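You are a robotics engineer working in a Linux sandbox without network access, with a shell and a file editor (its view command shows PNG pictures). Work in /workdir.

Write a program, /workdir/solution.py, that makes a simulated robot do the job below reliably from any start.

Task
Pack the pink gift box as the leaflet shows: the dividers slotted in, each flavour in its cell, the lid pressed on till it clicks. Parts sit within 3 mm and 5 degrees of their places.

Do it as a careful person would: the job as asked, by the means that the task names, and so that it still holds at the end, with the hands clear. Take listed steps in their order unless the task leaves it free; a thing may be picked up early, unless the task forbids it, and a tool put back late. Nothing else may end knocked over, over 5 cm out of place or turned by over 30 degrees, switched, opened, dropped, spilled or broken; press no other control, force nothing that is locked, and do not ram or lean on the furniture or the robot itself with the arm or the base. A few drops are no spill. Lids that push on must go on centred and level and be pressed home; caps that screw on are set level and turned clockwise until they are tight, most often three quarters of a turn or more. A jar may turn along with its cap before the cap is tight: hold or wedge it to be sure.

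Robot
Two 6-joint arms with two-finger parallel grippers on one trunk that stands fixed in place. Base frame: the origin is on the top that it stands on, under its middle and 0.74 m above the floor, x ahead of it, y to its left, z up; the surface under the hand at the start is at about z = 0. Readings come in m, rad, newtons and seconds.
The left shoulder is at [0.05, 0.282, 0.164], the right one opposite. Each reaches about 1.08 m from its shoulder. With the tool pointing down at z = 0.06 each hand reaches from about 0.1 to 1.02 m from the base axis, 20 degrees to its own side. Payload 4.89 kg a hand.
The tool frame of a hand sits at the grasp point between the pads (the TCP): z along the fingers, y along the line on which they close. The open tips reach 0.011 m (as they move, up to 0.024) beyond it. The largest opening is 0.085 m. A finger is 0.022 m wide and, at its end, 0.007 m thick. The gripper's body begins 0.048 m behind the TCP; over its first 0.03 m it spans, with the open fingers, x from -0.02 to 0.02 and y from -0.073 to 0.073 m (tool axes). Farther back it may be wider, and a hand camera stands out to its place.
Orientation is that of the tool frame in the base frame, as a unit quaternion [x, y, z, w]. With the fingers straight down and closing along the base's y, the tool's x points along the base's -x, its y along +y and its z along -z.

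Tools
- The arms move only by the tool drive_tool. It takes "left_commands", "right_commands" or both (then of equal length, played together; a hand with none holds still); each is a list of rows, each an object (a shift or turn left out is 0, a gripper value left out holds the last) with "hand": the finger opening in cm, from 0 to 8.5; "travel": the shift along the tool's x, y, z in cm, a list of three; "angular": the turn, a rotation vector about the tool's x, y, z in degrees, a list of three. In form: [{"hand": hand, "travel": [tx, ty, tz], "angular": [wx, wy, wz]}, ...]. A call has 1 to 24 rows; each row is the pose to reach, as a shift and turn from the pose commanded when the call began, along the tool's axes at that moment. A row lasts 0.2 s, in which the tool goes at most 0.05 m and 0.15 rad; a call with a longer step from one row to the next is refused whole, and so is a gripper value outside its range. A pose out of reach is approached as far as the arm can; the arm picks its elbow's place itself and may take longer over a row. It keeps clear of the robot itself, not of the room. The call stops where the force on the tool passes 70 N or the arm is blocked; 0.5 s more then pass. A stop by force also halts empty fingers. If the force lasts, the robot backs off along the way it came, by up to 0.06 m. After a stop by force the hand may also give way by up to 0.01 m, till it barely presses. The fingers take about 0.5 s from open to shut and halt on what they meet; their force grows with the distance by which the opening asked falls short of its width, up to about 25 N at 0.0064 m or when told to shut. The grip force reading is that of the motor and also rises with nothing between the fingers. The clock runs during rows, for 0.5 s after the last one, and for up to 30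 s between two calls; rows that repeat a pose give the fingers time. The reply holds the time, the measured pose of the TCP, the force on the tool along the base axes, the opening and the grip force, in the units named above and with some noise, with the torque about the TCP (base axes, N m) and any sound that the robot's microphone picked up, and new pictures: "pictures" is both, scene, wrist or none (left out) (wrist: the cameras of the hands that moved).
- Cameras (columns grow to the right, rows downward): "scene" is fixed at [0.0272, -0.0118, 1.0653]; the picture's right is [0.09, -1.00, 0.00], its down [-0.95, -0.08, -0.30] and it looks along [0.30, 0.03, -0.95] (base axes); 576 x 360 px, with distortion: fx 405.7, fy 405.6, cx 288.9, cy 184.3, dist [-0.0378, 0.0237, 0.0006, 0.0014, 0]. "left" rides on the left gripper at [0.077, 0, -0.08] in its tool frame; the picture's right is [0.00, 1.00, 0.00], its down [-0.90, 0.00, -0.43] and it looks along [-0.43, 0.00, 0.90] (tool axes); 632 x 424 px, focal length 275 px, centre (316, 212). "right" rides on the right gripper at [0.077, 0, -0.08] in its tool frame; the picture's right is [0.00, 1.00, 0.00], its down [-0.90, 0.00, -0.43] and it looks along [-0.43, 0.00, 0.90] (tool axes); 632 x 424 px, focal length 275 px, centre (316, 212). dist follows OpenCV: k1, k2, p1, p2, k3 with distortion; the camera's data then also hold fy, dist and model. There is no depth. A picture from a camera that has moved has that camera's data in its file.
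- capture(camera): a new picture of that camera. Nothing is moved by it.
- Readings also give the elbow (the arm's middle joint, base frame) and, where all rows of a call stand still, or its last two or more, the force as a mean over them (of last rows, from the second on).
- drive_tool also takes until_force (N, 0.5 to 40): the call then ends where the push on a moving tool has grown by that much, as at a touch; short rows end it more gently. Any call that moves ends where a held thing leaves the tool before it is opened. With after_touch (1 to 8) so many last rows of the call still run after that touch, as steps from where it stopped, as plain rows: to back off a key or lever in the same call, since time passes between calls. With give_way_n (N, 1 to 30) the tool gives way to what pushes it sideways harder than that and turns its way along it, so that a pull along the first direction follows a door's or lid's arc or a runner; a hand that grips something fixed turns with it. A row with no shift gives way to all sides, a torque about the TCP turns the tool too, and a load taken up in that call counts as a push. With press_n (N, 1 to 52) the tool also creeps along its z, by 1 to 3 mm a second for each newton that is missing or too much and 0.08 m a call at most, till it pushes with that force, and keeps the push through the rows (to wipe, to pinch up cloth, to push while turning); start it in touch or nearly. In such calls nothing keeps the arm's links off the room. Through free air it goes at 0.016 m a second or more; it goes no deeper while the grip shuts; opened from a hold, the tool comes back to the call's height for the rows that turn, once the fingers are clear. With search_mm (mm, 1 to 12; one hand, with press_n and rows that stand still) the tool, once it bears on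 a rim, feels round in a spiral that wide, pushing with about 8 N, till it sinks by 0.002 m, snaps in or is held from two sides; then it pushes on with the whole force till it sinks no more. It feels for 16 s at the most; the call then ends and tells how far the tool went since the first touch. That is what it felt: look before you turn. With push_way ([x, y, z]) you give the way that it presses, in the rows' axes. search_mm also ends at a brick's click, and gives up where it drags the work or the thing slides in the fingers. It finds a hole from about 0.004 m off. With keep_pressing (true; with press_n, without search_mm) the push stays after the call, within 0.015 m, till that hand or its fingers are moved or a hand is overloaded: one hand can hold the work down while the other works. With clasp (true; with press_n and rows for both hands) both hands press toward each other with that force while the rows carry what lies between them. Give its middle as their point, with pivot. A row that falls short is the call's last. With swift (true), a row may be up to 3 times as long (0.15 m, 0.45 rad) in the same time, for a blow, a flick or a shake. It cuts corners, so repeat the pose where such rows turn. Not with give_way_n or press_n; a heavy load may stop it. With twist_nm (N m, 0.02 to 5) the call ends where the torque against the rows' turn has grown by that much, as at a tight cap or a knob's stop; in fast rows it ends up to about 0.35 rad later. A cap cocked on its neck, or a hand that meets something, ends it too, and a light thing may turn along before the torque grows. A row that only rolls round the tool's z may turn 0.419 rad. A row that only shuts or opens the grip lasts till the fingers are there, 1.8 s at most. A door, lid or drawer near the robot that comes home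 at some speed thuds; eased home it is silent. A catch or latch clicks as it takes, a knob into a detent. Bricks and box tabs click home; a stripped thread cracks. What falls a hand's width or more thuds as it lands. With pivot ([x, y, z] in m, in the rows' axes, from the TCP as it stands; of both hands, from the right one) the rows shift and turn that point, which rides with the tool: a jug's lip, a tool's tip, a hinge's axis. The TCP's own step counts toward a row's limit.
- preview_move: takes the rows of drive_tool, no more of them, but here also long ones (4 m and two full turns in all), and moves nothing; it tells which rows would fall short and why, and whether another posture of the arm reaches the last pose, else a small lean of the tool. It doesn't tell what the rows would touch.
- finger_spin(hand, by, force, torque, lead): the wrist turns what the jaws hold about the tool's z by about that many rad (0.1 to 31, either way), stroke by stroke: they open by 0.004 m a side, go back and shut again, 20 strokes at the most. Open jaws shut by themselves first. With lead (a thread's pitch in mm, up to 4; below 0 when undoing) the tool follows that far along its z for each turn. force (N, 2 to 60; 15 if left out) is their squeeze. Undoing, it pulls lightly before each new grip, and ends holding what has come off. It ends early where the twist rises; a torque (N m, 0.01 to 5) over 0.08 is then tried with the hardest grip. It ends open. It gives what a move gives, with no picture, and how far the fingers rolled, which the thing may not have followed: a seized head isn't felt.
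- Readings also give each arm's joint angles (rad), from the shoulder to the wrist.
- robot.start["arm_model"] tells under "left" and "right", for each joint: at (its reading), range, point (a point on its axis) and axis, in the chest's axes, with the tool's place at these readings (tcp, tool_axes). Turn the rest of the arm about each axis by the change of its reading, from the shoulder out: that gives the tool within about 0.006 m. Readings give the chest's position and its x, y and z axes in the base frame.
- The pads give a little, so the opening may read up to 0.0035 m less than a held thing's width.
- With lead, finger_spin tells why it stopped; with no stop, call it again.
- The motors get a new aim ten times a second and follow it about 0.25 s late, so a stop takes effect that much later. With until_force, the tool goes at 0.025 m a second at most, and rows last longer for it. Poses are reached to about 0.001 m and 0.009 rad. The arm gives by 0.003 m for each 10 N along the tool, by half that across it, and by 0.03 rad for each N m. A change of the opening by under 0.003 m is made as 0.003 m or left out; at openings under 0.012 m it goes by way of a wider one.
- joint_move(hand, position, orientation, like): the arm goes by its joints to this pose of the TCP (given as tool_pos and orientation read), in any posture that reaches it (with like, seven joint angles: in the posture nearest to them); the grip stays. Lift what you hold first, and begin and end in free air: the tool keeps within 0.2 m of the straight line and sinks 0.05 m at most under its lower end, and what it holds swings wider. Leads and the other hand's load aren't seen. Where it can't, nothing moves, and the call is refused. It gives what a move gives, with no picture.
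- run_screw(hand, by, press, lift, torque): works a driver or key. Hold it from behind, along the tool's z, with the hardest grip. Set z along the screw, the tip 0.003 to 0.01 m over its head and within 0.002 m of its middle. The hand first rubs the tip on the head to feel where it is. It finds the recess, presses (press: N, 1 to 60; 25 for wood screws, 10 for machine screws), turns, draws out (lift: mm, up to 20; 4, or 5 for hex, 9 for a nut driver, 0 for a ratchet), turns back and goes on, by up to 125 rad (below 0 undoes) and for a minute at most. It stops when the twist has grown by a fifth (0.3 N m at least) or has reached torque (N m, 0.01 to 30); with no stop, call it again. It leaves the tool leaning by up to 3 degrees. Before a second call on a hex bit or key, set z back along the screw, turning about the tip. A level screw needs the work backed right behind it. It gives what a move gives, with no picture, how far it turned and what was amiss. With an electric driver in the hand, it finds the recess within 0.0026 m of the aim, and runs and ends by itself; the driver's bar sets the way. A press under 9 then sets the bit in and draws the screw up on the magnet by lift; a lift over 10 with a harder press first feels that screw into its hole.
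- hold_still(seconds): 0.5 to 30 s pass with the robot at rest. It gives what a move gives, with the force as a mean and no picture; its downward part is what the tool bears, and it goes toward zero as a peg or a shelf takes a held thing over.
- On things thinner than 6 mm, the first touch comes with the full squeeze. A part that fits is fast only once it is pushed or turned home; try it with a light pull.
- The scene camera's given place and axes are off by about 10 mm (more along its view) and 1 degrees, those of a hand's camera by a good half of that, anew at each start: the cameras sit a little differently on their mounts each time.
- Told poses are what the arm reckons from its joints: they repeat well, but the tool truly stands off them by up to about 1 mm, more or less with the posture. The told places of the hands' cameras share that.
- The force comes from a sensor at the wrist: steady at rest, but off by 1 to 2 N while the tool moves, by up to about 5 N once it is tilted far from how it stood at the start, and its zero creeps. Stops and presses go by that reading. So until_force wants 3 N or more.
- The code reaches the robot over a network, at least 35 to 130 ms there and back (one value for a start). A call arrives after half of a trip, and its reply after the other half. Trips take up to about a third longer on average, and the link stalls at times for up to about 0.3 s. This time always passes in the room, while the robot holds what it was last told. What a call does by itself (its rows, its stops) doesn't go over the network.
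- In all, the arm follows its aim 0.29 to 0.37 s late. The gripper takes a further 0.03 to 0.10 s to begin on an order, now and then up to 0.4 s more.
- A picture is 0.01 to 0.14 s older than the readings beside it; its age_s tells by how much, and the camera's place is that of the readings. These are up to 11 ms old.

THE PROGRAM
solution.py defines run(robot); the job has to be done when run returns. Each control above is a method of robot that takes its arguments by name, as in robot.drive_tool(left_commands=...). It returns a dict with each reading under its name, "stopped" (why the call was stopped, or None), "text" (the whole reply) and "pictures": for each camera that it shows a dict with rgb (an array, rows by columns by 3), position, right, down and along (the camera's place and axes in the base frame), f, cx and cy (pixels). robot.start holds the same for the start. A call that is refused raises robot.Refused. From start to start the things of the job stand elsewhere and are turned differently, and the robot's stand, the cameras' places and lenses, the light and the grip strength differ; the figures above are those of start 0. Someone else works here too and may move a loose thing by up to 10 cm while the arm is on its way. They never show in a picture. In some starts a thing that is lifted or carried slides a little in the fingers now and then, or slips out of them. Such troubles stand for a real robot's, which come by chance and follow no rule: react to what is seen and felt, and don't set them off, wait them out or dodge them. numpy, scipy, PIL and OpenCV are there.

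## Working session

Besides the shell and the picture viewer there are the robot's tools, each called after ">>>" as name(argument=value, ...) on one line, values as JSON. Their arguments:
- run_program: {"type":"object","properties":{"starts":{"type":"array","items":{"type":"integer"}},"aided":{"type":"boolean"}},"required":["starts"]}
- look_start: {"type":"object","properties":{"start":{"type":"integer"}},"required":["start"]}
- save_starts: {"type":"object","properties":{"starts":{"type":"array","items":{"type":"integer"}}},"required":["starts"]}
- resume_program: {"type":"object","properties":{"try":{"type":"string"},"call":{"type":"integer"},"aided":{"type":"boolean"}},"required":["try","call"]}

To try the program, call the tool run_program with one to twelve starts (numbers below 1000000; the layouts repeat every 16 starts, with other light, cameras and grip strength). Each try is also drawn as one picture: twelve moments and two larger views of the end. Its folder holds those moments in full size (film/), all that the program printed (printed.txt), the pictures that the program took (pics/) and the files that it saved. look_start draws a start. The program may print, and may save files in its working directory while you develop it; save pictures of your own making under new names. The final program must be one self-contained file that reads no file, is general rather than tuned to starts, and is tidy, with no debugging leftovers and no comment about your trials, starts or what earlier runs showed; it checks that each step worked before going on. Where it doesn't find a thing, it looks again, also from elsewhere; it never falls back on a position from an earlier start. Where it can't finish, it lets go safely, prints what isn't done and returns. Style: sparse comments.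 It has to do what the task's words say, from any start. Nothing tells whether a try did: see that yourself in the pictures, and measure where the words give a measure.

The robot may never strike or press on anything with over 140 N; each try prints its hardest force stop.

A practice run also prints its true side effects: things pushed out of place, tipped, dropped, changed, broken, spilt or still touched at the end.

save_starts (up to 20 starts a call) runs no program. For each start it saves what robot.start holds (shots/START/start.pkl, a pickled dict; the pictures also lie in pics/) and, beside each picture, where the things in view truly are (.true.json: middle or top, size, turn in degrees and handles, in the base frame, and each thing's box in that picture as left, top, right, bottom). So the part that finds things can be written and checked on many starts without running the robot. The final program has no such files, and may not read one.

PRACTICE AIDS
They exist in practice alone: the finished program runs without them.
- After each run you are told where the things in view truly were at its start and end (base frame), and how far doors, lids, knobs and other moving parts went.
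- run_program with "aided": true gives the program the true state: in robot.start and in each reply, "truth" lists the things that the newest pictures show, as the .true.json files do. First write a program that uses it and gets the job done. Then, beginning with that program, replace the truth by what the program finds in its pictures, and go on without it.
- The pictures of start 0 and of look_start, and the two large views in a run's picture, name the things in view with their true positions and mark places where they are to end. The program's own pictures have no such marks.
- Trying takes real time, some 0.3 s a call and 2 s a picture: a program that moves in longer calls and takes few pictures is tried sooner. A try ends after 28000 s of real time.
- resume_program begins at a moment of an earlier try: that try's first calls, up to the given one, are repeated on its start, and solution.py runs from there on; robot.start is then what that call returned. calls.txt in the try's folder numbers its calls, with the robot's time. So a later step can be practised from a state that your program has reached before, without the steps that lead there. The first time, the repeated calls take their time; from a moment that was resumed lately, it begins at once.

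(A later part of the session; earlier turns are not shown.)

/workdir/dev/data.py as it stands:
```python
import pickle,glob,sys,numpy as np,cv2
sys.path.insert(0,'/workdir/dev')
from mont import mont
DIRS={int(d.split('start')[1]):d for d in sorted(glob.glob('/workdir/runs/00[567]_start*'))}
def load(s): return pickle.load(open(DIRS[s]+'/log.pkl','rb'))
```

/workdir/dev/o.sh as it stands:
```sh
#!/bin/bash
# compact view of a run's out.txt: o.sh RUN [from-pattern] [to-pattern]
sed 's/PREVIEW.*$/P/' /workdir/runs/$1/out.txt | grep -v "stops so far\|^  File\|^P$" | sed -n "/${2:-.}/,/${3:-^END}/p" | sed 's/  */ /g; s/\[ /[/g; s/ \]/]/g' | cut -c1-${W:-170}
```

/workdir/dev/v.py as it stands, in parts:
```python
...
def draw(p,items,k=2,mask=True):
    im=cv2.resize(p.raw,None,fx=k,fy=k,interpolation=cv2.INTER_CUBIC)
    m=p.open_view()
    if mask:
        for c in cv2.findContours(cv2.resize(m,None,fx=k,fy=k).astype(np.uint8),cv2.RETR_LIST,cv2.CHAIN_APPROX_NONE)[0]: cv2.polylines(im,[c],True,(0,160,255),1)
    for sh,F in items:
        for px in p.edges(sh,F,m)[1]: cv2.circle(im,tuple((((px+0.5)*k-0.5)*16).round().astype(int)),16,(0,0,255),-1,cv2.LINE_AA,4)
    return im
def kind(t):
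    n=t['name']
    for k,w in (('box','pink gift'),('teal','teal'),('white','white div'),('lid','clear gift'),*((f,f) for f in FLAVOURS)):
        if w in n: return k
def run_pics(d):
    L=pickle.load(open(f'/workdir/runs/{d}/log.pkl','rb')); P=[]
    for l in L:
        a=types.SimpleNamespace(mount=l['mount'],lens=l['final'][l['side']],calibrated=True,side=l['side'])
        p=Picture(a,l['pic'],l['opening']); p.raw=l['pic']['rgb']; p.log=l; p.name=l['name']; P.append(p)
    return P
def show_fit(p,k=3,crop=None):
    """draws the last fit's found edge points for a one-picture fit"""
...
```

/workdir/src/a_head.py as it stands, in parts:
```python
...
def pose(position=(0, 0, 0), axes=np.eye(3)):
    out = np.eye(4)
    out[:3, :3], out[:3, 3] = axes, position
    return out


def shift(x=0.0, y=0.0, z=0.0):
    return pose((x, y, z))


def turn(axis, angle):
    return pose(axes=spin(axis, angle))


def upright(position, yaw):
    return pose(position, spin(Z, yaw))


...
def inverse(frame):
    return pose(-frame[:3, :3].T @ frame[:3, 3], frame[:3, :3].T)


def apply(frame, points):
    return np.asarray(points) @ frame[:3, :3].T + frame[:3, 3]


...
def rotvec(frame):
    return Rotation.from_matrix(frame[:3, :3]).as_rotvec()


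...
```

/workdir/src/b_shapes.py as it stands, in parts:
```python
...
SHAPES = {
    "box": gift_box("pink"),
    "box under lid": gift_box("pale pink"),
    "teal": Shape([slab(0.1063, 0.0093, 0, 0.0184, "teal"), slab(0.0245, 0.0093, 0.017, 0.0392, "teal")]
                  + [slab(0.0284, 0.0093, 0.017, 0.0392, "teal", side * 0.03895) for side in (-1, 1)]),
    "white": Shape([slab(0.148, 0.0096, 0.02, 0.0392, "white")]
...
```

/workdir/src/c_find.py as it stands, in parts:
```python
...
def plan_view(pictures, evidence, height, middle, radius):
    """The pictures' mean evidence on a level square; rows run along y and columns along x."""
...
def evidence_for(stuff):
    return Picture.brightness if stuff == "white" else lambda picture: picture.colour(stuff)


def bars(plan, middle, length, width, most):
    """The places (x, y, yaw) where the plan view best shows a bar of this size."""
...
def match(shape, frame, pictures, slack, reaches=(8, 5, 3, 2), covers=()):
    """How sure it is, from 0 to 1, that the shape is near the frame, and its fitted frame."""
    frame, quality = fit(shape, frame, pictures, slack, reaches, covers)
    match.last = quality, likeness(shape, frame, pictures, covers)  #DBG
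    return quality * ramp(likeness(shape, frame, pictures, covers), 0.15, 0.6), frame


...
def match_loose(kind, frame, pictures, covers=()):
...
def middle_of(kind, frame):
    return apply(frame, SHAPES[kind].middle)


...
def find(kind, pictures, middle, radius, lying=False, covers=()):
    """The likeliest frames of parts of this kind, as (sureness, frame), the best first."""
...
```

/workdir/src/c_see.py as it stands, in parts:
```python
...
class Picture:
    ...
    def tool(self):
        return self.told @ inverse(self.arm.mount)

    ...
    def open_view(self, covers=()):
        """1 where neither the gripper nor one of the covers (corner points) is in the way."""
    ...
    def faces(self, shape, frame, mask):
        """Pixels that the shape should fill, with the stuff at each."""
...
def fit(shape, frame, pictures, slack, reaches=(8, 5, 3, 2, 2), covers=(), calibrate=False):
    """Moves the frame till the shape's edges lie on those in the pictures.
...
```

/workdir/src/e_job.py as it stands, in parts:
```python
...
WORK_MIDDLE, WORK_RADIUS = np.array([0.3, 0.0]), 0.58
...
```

View /tmp/a.png

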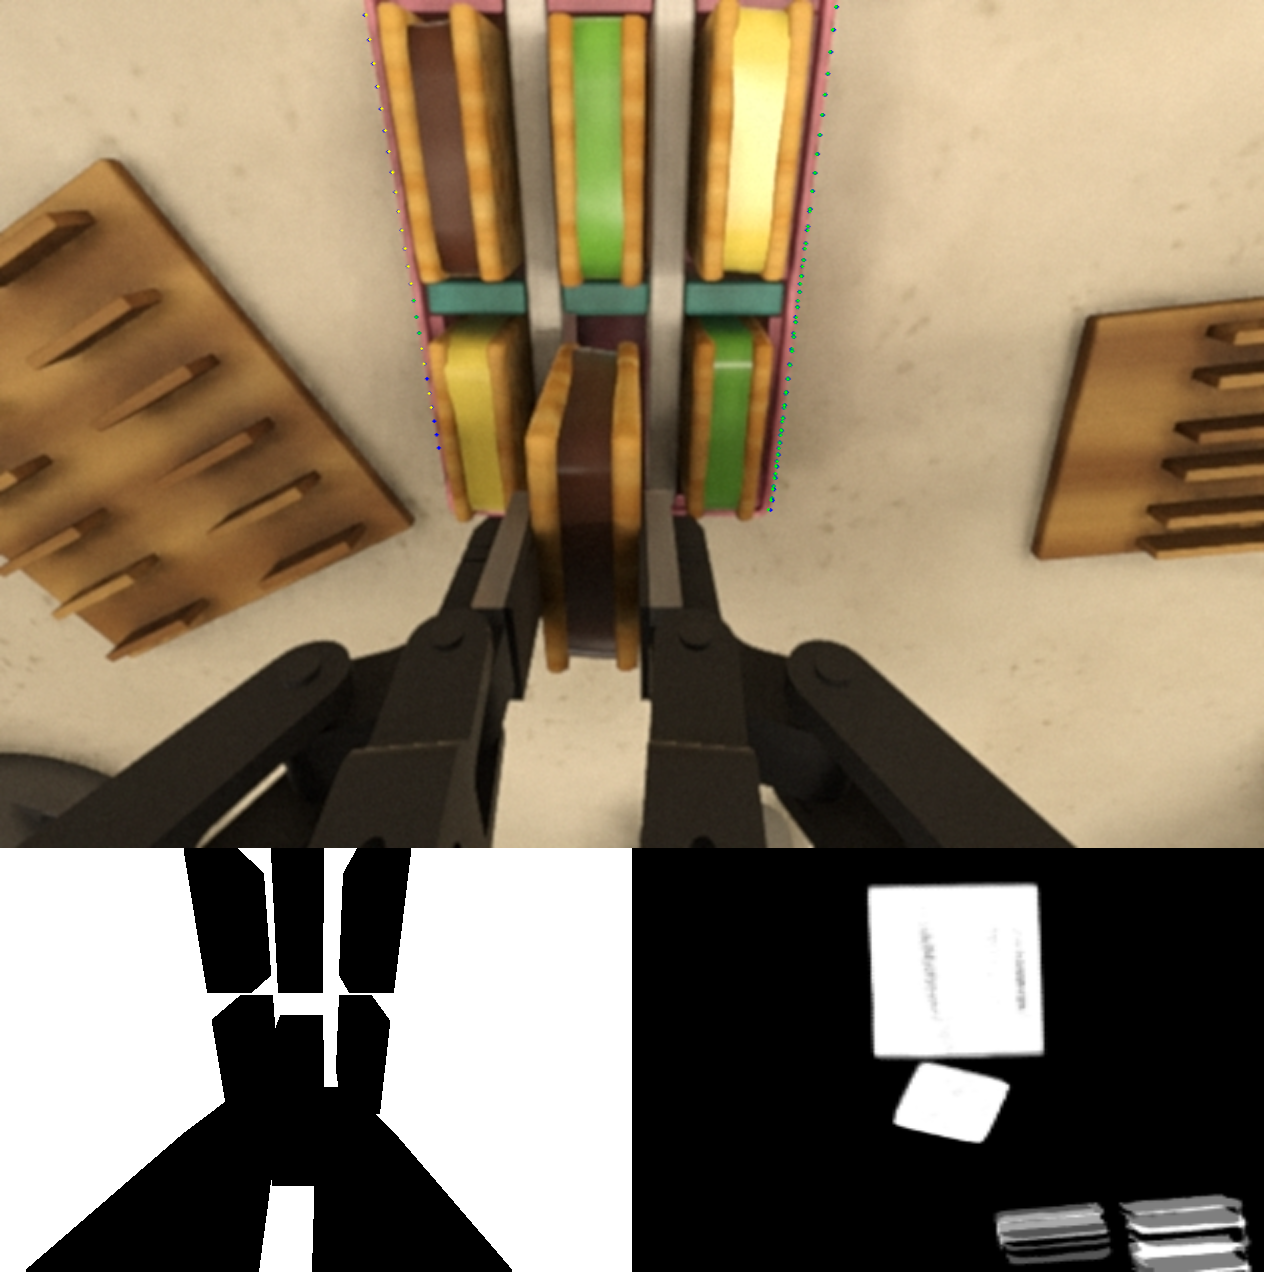

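```bash
cd /workdir; sed -n 112,135p runs/013_start11/out.txt | cut -c1-200; cat > dev/k2.py <<'E'
from v import *
P=run_pics('013_start11')
Q=P[72:75]
mid=np.array([0.27,-0.16])
for r in find('chocolate',Q,mid,0.2,lying=True): print(r[0],middle_of('chocolate',r[1]))
x,y,yaw=bars.last[0][1:]
for flip in (0,np.pi):
    F=upright((x,y,0),yaw)@turn(Z, flip) @ shift(0, 0.03, 0.0105) @ turn(X, np.pi / 2)
    s,f=match_loose('chocolate',F,Q); print(s,match.last)
    for p in Q:
        px,st=p.faces(SHAPES['chocolate'],f,p.open_view()); print(collections.Counter(st))
E
cd dev; python k2.py
```

```text
[64/347] [65/350] close [0.81 0.72] [-1.51 -2.59 -0.45] [ 0.19 -0.06  0.01] [246.84 259.61   6.92]
gripped 0.0213 13.8 [-0.45 -0.41  0.95]
[66/358] held [0.4  0.45 0.53] [ 0.73 -0.03 -0.73] [ 0.    0.17 -0.  ]
box [0.95 0.48] [-0.59  0.01] -0.04
[67/360] held [0.69 0.81 0.85] [ 0.77 -0.03 -0.71] [0.   0.17 0.  ]
box [0.88 0.25] [0.   0.01] 0.06
[68/366] [69/369] [70/372] [71/375]   ODD 377 drive_tool [('heard', 'thud')]
STOP stopped in row 16 (right hand): the held thing left the tool; the commanded pose is now the measured one []
chocolate: it slipped out of the fingers
[72/382] [73/385] [74/388] box [0.91 0.77] [-0.03  0.62] -0.43
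noted lid [(0.95, [0.511, -0.34, 0.0], ''), (0.61, [0.29, -0.003, 0.0], '')]
noted chocolate []
[75/394] [76/397] [77/400] [78/403] noted lid [(0.99, [0.513, -0.341, 0.0], ''), (0.33, [0.294, 0.007, 0.0], '')]
noted chocolate []
[79/409] [80/413] [81/416] [82/419] noted lid [(1.0, [0.511, -0.339, 0.0], ''), (0.31, [0.289, -0.009, 0.0], ''), (0.29, [0.757, 0.171, 0.0], '')]
noted chocolate []
[83/422] [84/425] PREVIEW left hand would fall short: row 14, 15 (row 14: the arm would meet the other arm; short by 0.01 m and 0.017 rad; no clear posture reaches the last pose from here; it does wit
PREVIEW left hand would fall short: row 17, 18, 19, 20, 21 (row 17: the arm would meet the other arm; short by 0.01 m and 0.017 rad; no clear posture reaches the last pose from here; it does with the 
PREVIEW left hand would fall short: row 20, 21, 22, 23, 24 (row 20: the arm would meet the other arm; short by 0.012 m and 0.017 rad; no clear posture reaches the last pose from here; it does with the
PREVIEW left hand would fall short: row 19, 20, 21, 22, 23, 24 (row 19: the arm would meet the other arm; short by 0.021 m and 0.017 rad; no clear posture reaches the last pose from here; it does with
PREVIEW left hand would fall short: row 23, 24 (row 23: the arm would meet the other arm; short by 0.015 m and 0.017 rad; no clear posture reaches the last pose from here; it does with the tool turned
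PREVIEW left hand would fall short: row 23, 24 (row 23: the arm would meet the other arm; short by 0.018 m and 0.017 rad; no clear posture reaches the last pose from here; it does with the tool turned
[85/434] noted lid [(0.28, [0.29, 0.012, 0.0], '')]
noted chocolate []
0.11446218 [ 0.31 -0.19  0.01]
0.039827175 [ 0.33 -0.    0.01]
0.024761852 [0.42 0.   0.01]
0.0 [ 0.27 -0.12  0.01]
0.0 [ 0.24 -0.3   0.01]
0.0 [ 0.31 -0.31  0.01]
0.0 (0.9101227356039923, np.float32(0.0))
Counter({np.str_('biscuit'): 618})
Counter({np.str_('biscuit'): 439})
Counter({np.str_('biscuit'): 376, np.str_('chocolate'): 3})
0.0 (0.9111150526224401, np.float32(0.0))
Counter({np.str_('biscuit'): 620})
Counter({np.str_('biscuit'): 440})
Counter({np.str_('biscuit'): 376, np.str_('chocolate'): 3})
```

```bash
cd /workdir; grep -n -A12 '== pandan' runs/013_start2/out.txt | cut -c1-160 | head -16; cat > dev/k3.py <<'E'
from v import *
import json,glob
for s in (1,8,13,14,17,29):
    for f in glob.glob(f'/workdir/shots/{s}/pics/*scene*.true.json'):
        T=json.load(open(f)); T=T if isinstance(T,list) else T.get('things',T)
        for t in T:
            if kind(t) in('teal','white'): print(s,kind(t),np.round(t['centre'],3),t['foot_top_z'])
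P=run_pics('013_start2')
for i,p in enumerate(P[:70]):
    for t in p.log['truth'] or []:
        if kind(t)=='pandan' and i in (14,15,30,40,44,45,46,47,48,49,50,51,52,53): print(i,p.name,t['name'],np.round(t['centre'],4)*1000,t['yaw'])
E
cd dev; python k3.py
```

```text
105:== pandan
106-plan pandan left 2.65 0.0 0.042899999999999994 [378.08  53.65   6.12]
107-[46/293] [47/296] close [0.64 0.86] [ 2.07 -0.59  1.57] [-0.    0.02 -1.04] [378.9   55.64   7.69]
108-gripped 0.0212 8.7 [0.13 0.07 0.1 ]
109-[48/304] held [0.   0.08 0.  ] [-0.   -0.02 -4.86] [ 0.  0. -0.]
110-box [1.   0.82] [ 0.08 -0.29] -0.04
111-[49/306] held [0.  0.1 0. ] [-0.01 -0.02 -5.06] [-0. -0. -0.]
112-box [1.   0.85] [-0.34 -0.04] -0.03
113-   in 38.0 [-0.01  0.13 39.65] [0.04 0.08 0.16] [-0.62 -0.13  3.4 ] False
114-   in 34.7 [ 0.1   0.93 39.85] [0.04 0.08 0.16] [-0.3 -0.6  0.1] False
115-   in 34.9 [-0.07 -0.53 39.55] [ 0.04  0.07 -0.32] [0.  0.  0.3] False
116-   in 34.6 [ 1.34  0.31 38.65] [ 0.   -0.59  0.16] [ 0.  -0.3 -0.6] False
117-   in 33.7 [-1.   -0.76 39.16] [-0.37  0.49  0.16] [ 0.  -0.5 -0.1] False
1 teal [ 0.15 -0.32  0.01] [0.0, 0.01]
1 white [0.16 0.11 0.02] [0.0, 0.04]
1 white [ 0.25 -0.2   0.03] [0.008, 0.048]
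8 teal [0.19 0.04 0.02] [0.0, 0.04]
8 white [ 0.28 -0.03  0.02] [0.0, 0.04]
13 teal [ 0.16 -0.27  0.03] [0.0, 0.051]
13 white [ 0.37 -0.14  0.02] [0.0, 0.04]
13 white [ 0.39 -0.02  0.02] [0.0, 0.04]
14 white [ 0.13 -0.14  0.02] [0.0, 0.04]
14 views pandan filled cracker [392. 161.  39.] -98.0
14 views pandan filled cracker [380.  65.  39.] -98.0
15 views pandan filled cracker [392. 161.  39.] -98.0
15 views pandan filled cracker [380.  65.  39.] -98.0
30 views pandan filled cracker [392. 161.  39.] -98.0
30 views pandan filled cracker [380.  65.  39.] -98.0
40 fetch pandan filled cracker [392. 161.  39.] -98.0
40 fetch pandan filled cracker [380.  65.  39.] -98.0
44 pack pandan filled cracker [392. 161.  39.] -98.0
44 pack pandan filled cracker [380.  65.  39.] -98.0
45 side_view pandan filled cracker [392. 161.  39.] -98.0
45 side_view pandan filled cracker [380.  65.  39.] -98.0
46 fetch pandan filled cracker [392. 161.  39.] -98.0
46 fetch pandan filled cracker [380.  65.  39.] -98.0
47 side_view pandan filled cracker [392. 161.  39.] -98.0
47 side_view pandan filled cracker [380.  65.  39.] -98.0
48 bring pandan filled cracker [392. 161.  39.] -98.0
48 bring pandan filled cracker [ 255. -128.  125.] -111.0
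49 bring pandan filled cracker [392. 161.  39.] -98.0
49 bring pandan filled cracker [ 255. -129.   91.] -111.0
50 pack pandan filled cracker [392. 161.  39.] -98.0
50 pack pandan filled cracker [ 250. -133.   53.] -112.0
51 side_view pandan filled cracker [392. 161.  39.] -98.0
51 side_view pandan filled cracker [ 250. -133.   53.] -112.0
52 views pandan filled cracker [392. 161.  39.] -98.0
52 views pandan filled cracker [ 250. -133.   53.] -112.0
53 views pandan filled cracker [392. 161.  39.] -98.0
53 views pandan filled cracker [ 250. -133.   53.] -112.0
```

```bash
cd /workdir; cat > dev/k3.py <<'E'
from v import *
P=run_pics('013_start2')
F=upright((0.3789,0.0556,0.0077),np.radians(-98))
ims=[]
for i in (46,47):
    p=P[i]
    print(match_loose('pandan',F,[p])[0]); ims.append(show_fit(p,2,(160,0,476,300)))
for i in (48,49):
    p=P[i]; ims.append(draw(p,[(SHAPES['pandan'],p.tool@p.log['held'][1])])[0:600,320:952])
for dx in (-0.016,-0.008,0,0.008,0.016):
    s,f=match_loose('pandan',F@shift(dx),P[46:48]); print(dx,s,match.last,f[:3,3]*1000)
im=np.vstack([np.hstack(ims[:2]),np.hstack(ims[2:])])
cv2.imwrite('/tmp/a.png',im[...,::-1])
E
cd dev; python k3.py
```

```text
0.77499753
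0.7453132
-0.016 0.73639745 (0.736397471028701, np.float32(0.8813096)) [380.16  65.01   7.7 ]
-0.008 0.7356464 (0.7356464415157803, np.float32(0.8800666)) [380.15  64.97   7.73]
0 0.6327673 (0.6327673248386136, np.float32(0.86373)) [378.82  55.68   7.74]
0.008 0.5185814 (0.5185813785117953, np.float32(0.69026333)) [377.28  44.98   7.97]
0.016 0.5061383 (0.5061383345280875, np.float32(0.62896615)) [376.83  41.59   7.87]Traceback (most recent call last):
  File "/workdir/dev/k3.py", line 12, in <module>
    im=np.vstack([np.hstack(ims[:2]),np.hstack(ims[2:])])
    return _nx.concatenate(arrs, 0, dtype=dtype, casting=casting)
           ~~~~~~~~~~~~~~~^^^^^^^^^^^^^^^^^^^^^^^^^^^^^^^^^^^^^^^
ValueError: all the input array dimensions except for the concatenation axis must match exactly, but along dimension 1, the array at index 0 has size 0 and the array at index 1 has size 1264
```

View /tmp/a.png

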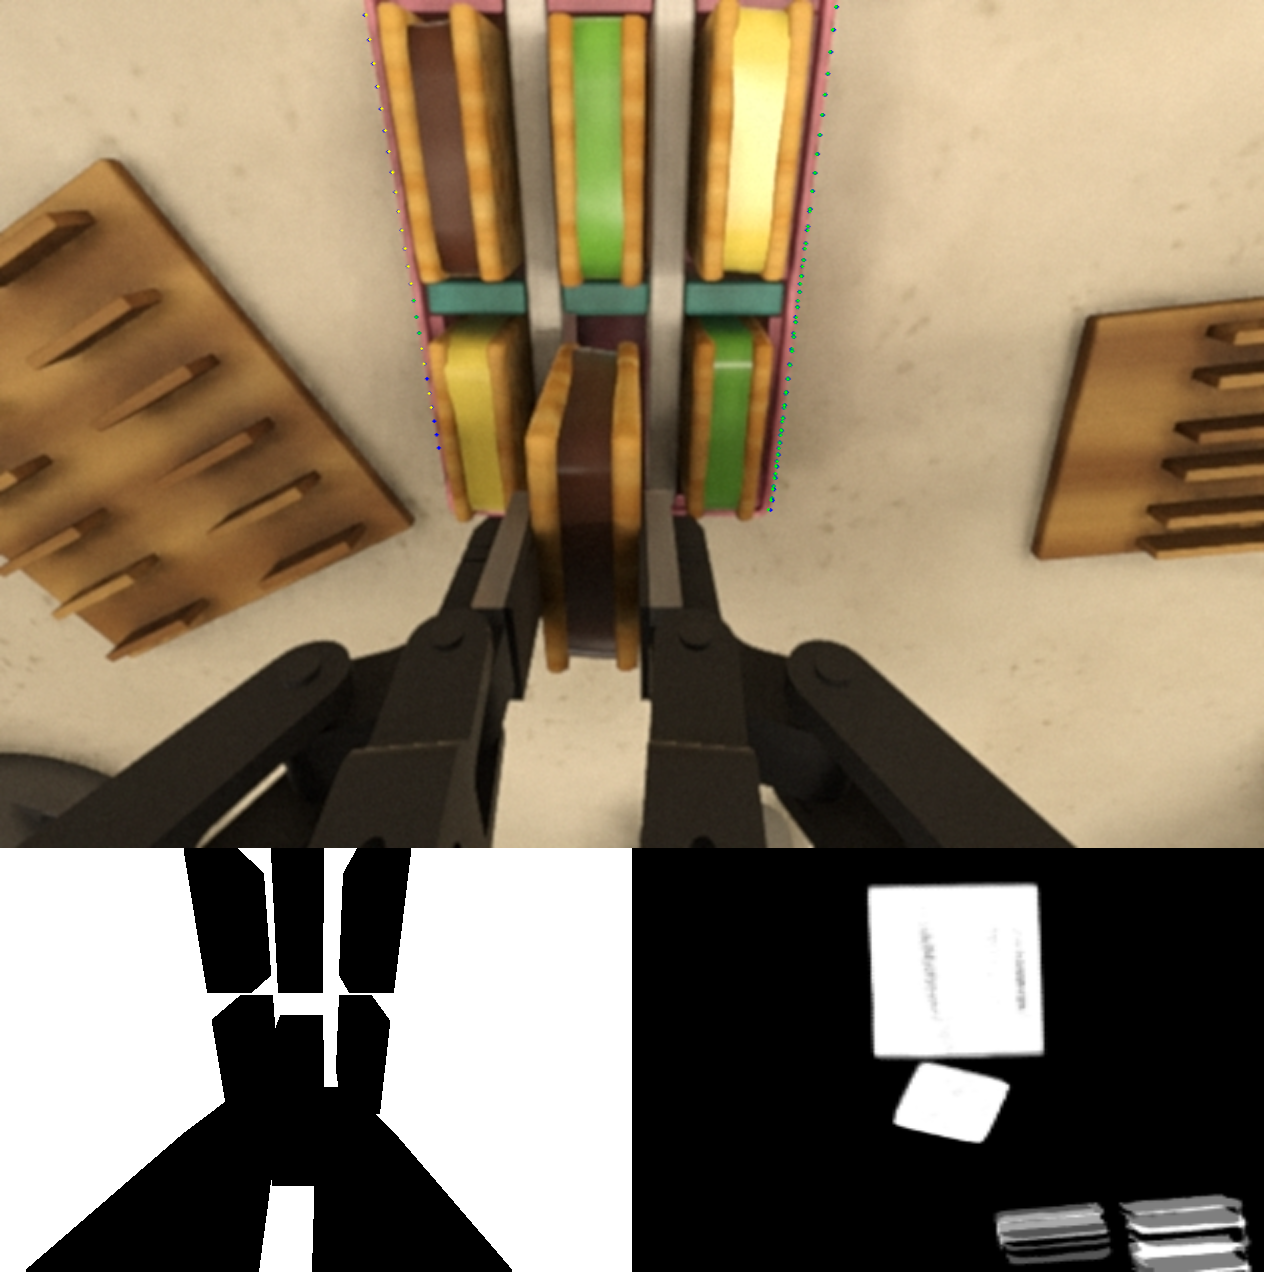

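```bash
cd /workdir; cat > dev/k4.py <<'E'
from v import *
def centred(kind,hold):
    m=SHAPES[kind].middle; c=apply(hold,m); y=hold[:3,1]; want=Y*np.sign(y[1])
    R=Rotation.align_vectors([want],[y])[0].as_matrix()@hold[:3,:3]
    return pose(c*[1,0,1],R)@shift(*-m)
for d in ('013_start1','013_start2','013_start11','012_start11','012_start2'):
    try: P=run_pics(d)
    except Exception as e: print(d,e); continue
    for i,p in enumerate(P):
        h=p.log['held']
        if p.name!='bring' or not h or h[0] not in('white','teal'): continue
        k,hold=h; c=centred(k,hold); e=inverse(c)@hold
        s,f=match(SHAPES[k],p.tool@c,[p],(0.002,0.002,0.003,0,0.015,0.02),(6,3,2))
        g=inverse(p.tool@c)@f
        print(d,i,p.log['side'][0],k,'was y %.2f roll %.2f yaw %.2f'%(apply(e,SHAPES[k].middle)[1]*1000,*np.degrees(rotvec(e))[[0,2]]),'| fit %.2f'%s,g[:3,3]*1000,np.degrees(rotvec(g)))
E
cd dev; python k4.py; cd ..; for s in 1 2; do dev/o.sh 013_start$s '== white' '== pandan' | grep -v '^noted' | awk '/ in /{n++; if(n>4) next} !/ in /{if(n>4)print "  ..",n; n=0} {print}' | cut -c1-110; done
```

```text
013_start1 29 r teal was y -0.05 roll 0.07 yaw -0.20 | fit 0.96 [-0.39 -0.74  0.57] [-0.    0.13 -0.14]
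013_start1 30 r teal was y -0.05 roll 0.07 yaw -0.20 | fit 0.94 [-0.24 -0.72  0.12] [-0.    0.2  -0.13]
013_start1 35 r white was y -0.09 roll 0.04 yaw 0.36 | fit 0.83 [-0.87 -1.03  1.85] [-0.    0.3  -0.31]
013_start1 36 r white was y -0.09 roll 0.03 yaw 0.36 | fit 0.97 [-0.49 -0.61  1.77] [-0.    0.21  0.  ]
013_start1 37 r white was y -0.09 roll 0.03 yaw 0.36 | fit 0.84 [-0.45 -1.01  1.88] [-0.    0.17 -0.37]
013_start1 38 r white was y -0.09 roll 0.03 yaw 0.36 | fit 0.97 [-0.9  -0.67  4.08] [ 0.    0.24 -0.09]
013_start1 43 r white was y 0.62 roll -0.06 yaw 0.24 | fit 0.99 [-1.   -0.52  1.87] [0.   0.4  0.06]
013_start1 44 r white was y 0.62 roll -0.06 yaw 0.24 | fit 0.95 [-0.74 -0.56  2.43] [0.   0.39 0.02]
013_start2 24 l teal was y -0.17 roll -0.11 yaw 0.37 | fit 0.91 [-0.1   0.15  0.33] [-0.    0.07  0.1 ]
013_start2 25 l teal was y -0.17 roll -0.11 yaw 0.37 | fit 0.89 [-0.34  0.08  0.26] [-0.    0.14 -0.02]
013_start2 34 l white was y 0.61 roll 0.15 yaw -0.06 | fit 1.00 [-0.06  0.    0.28] [ 0.   -0.07 -0.03]
013_start2 35 l white was y 0.61 roll 0.15 yaw -0.06 | fit 1.00 [-0.11  0.02  0.68] [-0.   -0.02 -0.06]
013_start2 42 l white was y -0.89 roll -0.30 yaw 0.11 | fit 1.00 [ 0.12 -0.19  0.13] [ 0.   -0.36 -0.11]
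013_start2 43 l white was y -0.89 roll -0.30 yaw 0.12 | fit 1.00 [-0.14 -0.08  1.19] [-0.   -0.05 -0.09]
013_start11 18 r teal was y 0.74 roll 0.01 yaw -0.02 | fit 0.66 [-0.78  0.06  0.12] [ 0.   -0.    0.42]
013_start11 19 r teal was y 0.74 roll 0.01 yaw -0.02 | fit 0.49 [ 0.87 -1.15  0.93] [-0.    0.13  0.02]
013_start11 24 r white was y -0.18 roll -0.03 yaw -0.20 | fit 0.74 [-0.94  0.56  1.65] [0.   0.18 0.29]
013_start11 25 r white was y -0.18 roll -0.03 yaw -0.20 | fit 0.69 [-0.37  0.57  1.46] [0.   0.28 0.35]
013_start11 30 r white was y 0.10 roll 0.11 yaw 0.20 | fit 0.80 [-0.75  0.38  3.32] [ 0.   -0.03 -0.05]
013_start11 31 r white was y 0.10 roll 0.12 yaw 0.20 | fit 0.76 [-0.7   0.34  3.76] [-0.    0.25 -0.06]
== white
plan white right 0.9 0.0 0.031599999999999996 [257.47 -205.98 4.99]
[34/359] close [0.81 0.83] [-0.74 2.53 3.08] [1.99 -0.24 -0.01] [254.78 -206.88 7.9]
gripped 0.0099 28.4 [0.28 0.26 0.55]
[35/367] held [0.82 0.5 0.5] [-0.36 0. -0.37] [0. 0.23 -0.]
box [1. 0.85] [0.05 -0.27] 0.02
[36/369] held [1. 1. 0.5] [-0.17 0. 0.29] [-0. 0.26 0.]
box [1. 0.87] [-0.1 0.18] 0.03
 in 32.0 [0.41 0.14 36.65] [-0.08 0.01 0.1] [0.4 0.1 0.5] False
 in 31.6 [-0.59 0.4 36.99] [-0.02 0.16 -0.16] [0.7 0.4 1.] False
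 in 32.0 [-0.5 -0.75 37.57] [0.08 -0.05 0.2] [0.3 -0.3 1.6] False
 in 32.6 [1.28 0.11 36.83] [-0.23 0.06 -0.16] [0.4 0.1 0.6] False
  .. 21
[37/418] held [0.92 1. 1.] [0.59 -0. -3.21] [0. 0.07 0.]
box [1. 0.85] [-0.87 -0.55] 0.35
[38/420] held [1. 0.98 0.88] [0.07 0. -0.02] [0. -0.08 0.]
box [1. 0.85] [0.08 -0.07] -0.01
 in 32.0 [-0.22 0.31 31.77] [-0.01 0.06 0.26] [0.55 0.3 0.39] True
 in -4.0 [-0.12 -0.13 -2.93] [0.24 -0.2 -0.25] [-0.38 1.22 2.47] False
[40/437] box [0.99 0.76] [0.89 -0.38] -0.43
seated white [1. 0.99] [-0.2 0.06 0.52] [-0.06 -0.12 -0.2]
== white
plan white right 0.9 0.0 0.031599999999999996 [161.44 112.79 0.53]
[42/445] close [0.97 1.] [0.62 1.22 -0.21] [1.43 0.19 -0.28] [161.96 111.53 0.31]
gripped 0.0099 27.6 [-0.02 1. 0.59]
[43/453] held [0.9 0.5 0.5] [-0.38 0. -0.48] [0. 0.2 -0.]
box [1. 0.77] [0.14 -0.14] 0.02
[44/455] held [0.67 0.56 0.5] [-0.11 0. -0.05] [-0. 0.09 0.]
box [1. 0.79] [-0.23 0.18] 0.02
 in 32.0 [-0.01 0.4 37.41] [0.19 -0.24 0.03] [0.2 0.6 0.5] False
 in 32.4 [-0.01 0.49 37.32] [-0.06 0.02 0.13] [0.1 0.8 1.6] False
 in 32.3 [-0.11 -0.84 38.46] [-0. 0.17 -0.12] [-0.1 0.4 2.3] False
 in 33.5 [1.24 -0.26 38.16] [-0. 0.17 -0.12] [0.3 0. 0.9] False
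  .. 8
[46/483] box [1. 0.69] [-0.46 0.77] -0.39
seated white [1. 0.99] [-0.54 -0.47 0.4] [-0.03 0.07 -0.03]
== pandan
== white
plan white left 2.65 0.0 0.031599999999999996 [296.55 -329.61 8.25]
[28/153] [29/156] close [0.89 0.84] [-0.36 -0.23 0.37] [0.64 0.61 -0.17] [296.74 -329.99 8.62]
gripped 0.01 21.9 [0.15 -0.16 0.4]
STOP stopped in row 3 (left hand): the held thing left the tool; the commanded pose is now the measured one []
white: it slipped out of the fingers
[30/166] [31/169] box [0.94 0.82] [0.51 -0.03] 0.01
plan white left 2.65 0.0 0.031599999999999996 [420.09 -198.02 0.17]
[32/174] [33/177] close [0.92 1.] [-0. 0.93 0.57] [1.02 0.03 0.02] [419.24 -198.43 0.73]
gripped 0.01 22.0 [0.11 0.14 0.98]
[34/185] held [1. 1. 1.] [0.01 0. -0.09] [0. -0.05 -0.]
box [1. 0.86] [-0.28 0.2] -0.0
[35/187] held [1. 1. 1.] [-0. 0. 0.02] [-0. 0.01 0.]
box [1. 0.89] [0.01 0.13] -0.04
 in 32.0 [-0.36 0.14 37.81] [-0.06 0.24 0.01] [-0.3 0. 0.9] False
 in 32.8 [0.67 -0.13 38.37] [-0.22 -0.2 0.01] [0. -0.1 -0.6] False
 in 33.4 [0.4 0.08 38.47] [0.35 -0.18 0.01] [-0.2 0.2 -1.] False
 in 33.5 [1.05 -0.16 38.01] [-0.06 0.24 0.01] [-0.2 -0.3 -0.1] False
  .. 22
[36/240] [37/243] box [1. 0.76] [-1.32 0.58] 0.27
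seated white [1. 1.] [0.31 0.07 0.94] [-0.08 -0.39 -0.03]
== white
plan white left 2.65 0.0 0.031599999999999996 [301.41 -325.73 0.38]
[38/248] [39/251] close [0.85 0.84] [-2.52 3.3 8.48] [1.86 0.31 0.17] [297.46 -327.97 8.66]
plan white left 2.65 0.0 0.031599999999999996 [297.46 -327.97 8.66]
[40/255] [41/258] close [0.87 0.84] [0.02 0.5 0.29] [0.67 0.27 -0.28] [296.96 -327.91 8.94]
gripped 0.01 22.0 [-0.06 0. 0.48]
[42/266] held [1. 1. 1.] [0.21 0. -0.24] [0. -0.34 0.]
box [1. 0.76] [-0.03 0.26] -0.03
[43/268] held [1. 1. 1.] [0.05 0. 0.05] [-0. -0.02 -0.]
box [1. 0.81] [-0.05 0.04] 0.01
 in 38.0 [0.23 0.01 41.08] [-0.3 -0.06 -0.04] [-0.6 -0.8 -0.6] False
 in 36.1 [0.47 0.98 41.2] [0.21 -0.13 -0.04] [0. -0.4 0.1] False
 in 30.2 [-0.05 -0.87 30.46] [0.27 -0.04 -0.04] [-0.08 -0.18 -0.14] True
 in 0.2 [-0.13 -0.8 1.63] [-0.08 0.06 -0.04] [0.2 0. 0.2] False
[44/285] [45/288] box [0.99 0.69] [0.25 -0.03] 0.01
seated white [1. 1.] [-0.4 -0.25 0.32] [-0.03 0.13 -0.11]
== pandan
```

```bash
cd /workdir; dev/o.sh 013_start10 | head -12; cat > dev/k5.py <<'E'
from v import *
P=run_pics('013_start10')
S=P[:4]; arm=S[0].arm
for p in S: p.arm=arm
arm.calibrated=False; arm.lens=np.eye(4)
print([ (t['centre'],t['yaw']) for p in S for t in p.log['truth'] if kind(t)=='box'])
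shape, slack = SHAPES["box"], (0.02, 0.02, 0, 0, 0, 0.1)
plan = plan_view(S, evidence_for("pink"), 0.04, WORK_MIDDLE, WORK_RADIUS)
for x, y, yaw in bars(plan, WORK_MIDDLE, *shape.size[:2], 5):
    arm.lens = np.eye(4)
    box, q = fit(shape, upright((x, y, 0), yaw), S, slack, (20, 12, 8, 4, 3), calibrate=True)
    print(x,y,yaw,q,box[:2,3],arm.lens[:3,3]*1000,np.degrees(rotvec(arm.lens)),[len(f[0]) for f in fit.last[0]])
print(bars.last)
ims=[cv2.resize(p.raw,None,fx=.6,fy=.6) for p in S]
cv2.imwrite('/tmp/a.png',np.vstack([np.hstack(ims[:2]),np.hstack(ims[2:])])[...,::-1])
import json
for s in range(16):
    T={}
    for f in glob.glob(f'/workdir/shots/{s}/pics/*.true.json'):
        for t in json.load(open(f)): T[t['name']]=t
    print(s,[(n[:9],(np.array(t['centre'][:2])*100).round().astype(int).tolist()) for n,t in T.items() if 'gift' in n or 'leaf' in n])
E
cd dev; python k5.py
```

```text
[0/7] [1/10] [2/13] [3/16] rough box [0.81 0.34] 0.5719791971068104
leaflet (array([0.52, 0.18, 0.]), 0.3248586557848242) (20, 13, 28)
STOP stopped in row 10 (left hand): the arm was blocked; the commanded pose is now the measured one []
Traceback (most recent call last):
[([0.119, 0.159, 0.023], 109.0), ([0.119, 0.159, 0.023], 109.0), ([0.119, 0.159, 0.023], 109.0), ([0.119, 0.159, 0.023], 109.0)]
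0.7812384017536786 0.32952936239061464 1.0471975511965976 0.5719791971068104 [0.81 0.34] [-1.28 -3.02  6.75] [ 0.28 -0.05  0.15] [70, 0, 0, 0]
0.13480947361029222 0.15364924337949495 1.7453292519943295 0.971335772925845 [0.12 0.16] [-8.05  1.38  1.33] [ 0.51 -0.04  0.11] [58, 149, 117, 72]
0.14359434562669707 0.10402533960559279 1.3089969389957472 0.2365010839087031 [0.14 0.08] [-6.12 -2.05  1.9 ] [ 0.16 -0.38  0.03] [62, 147, 162, 77]
0.746891485709898 0.29698484809834996 0.7853981633974483 0.10534270592786998 [0.75 0.3 ] [ 0.03 -0.02 -4.45] [-0.06 -0.03 -0.04] [118, 0, 0, 0]
0.09740918418954045 0.08586594988266576 0.6981317007977318 0.6771192367540958 [0.11 0.13] [-6.37  0.31  1.06] [ 0.37 -0.24  0.02] [57, 114, 91, 65]
[(np.float32(0.6884227), np.float64(0.7812384017536786), np.float64(0.32952936239061464), np.float64(1.0471975511965976)), (np.float32(0.63558877), np.float64(0.13480947361029222), np.float64(0.15364924337949495), np.float64(1.7453292519943295)), (np.float32(0.38490632), np.float64(0.14359434562669707), np.float64(0.10402533960559279), np.float64(1.3089969389957472)), (np.float32(0.27831686), np.float64(0.746891485709898), np.float64(0.29698484809834996), np.float64(0.7853981633974483)), (np.float32(0.24945807), np.float64(0.09740918418954045), np.float64(0.08586594988266576), np.float64(0.6981317007977318))]Traceback (most recent call last):
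  File "/workdir/dev/k5.py", line 20, in <module>
    for t in json.load(open(f)): T[t['name']]=t
                                   ~^^^^^^^^
TypeError: string indices must be integers, not 'str'
```

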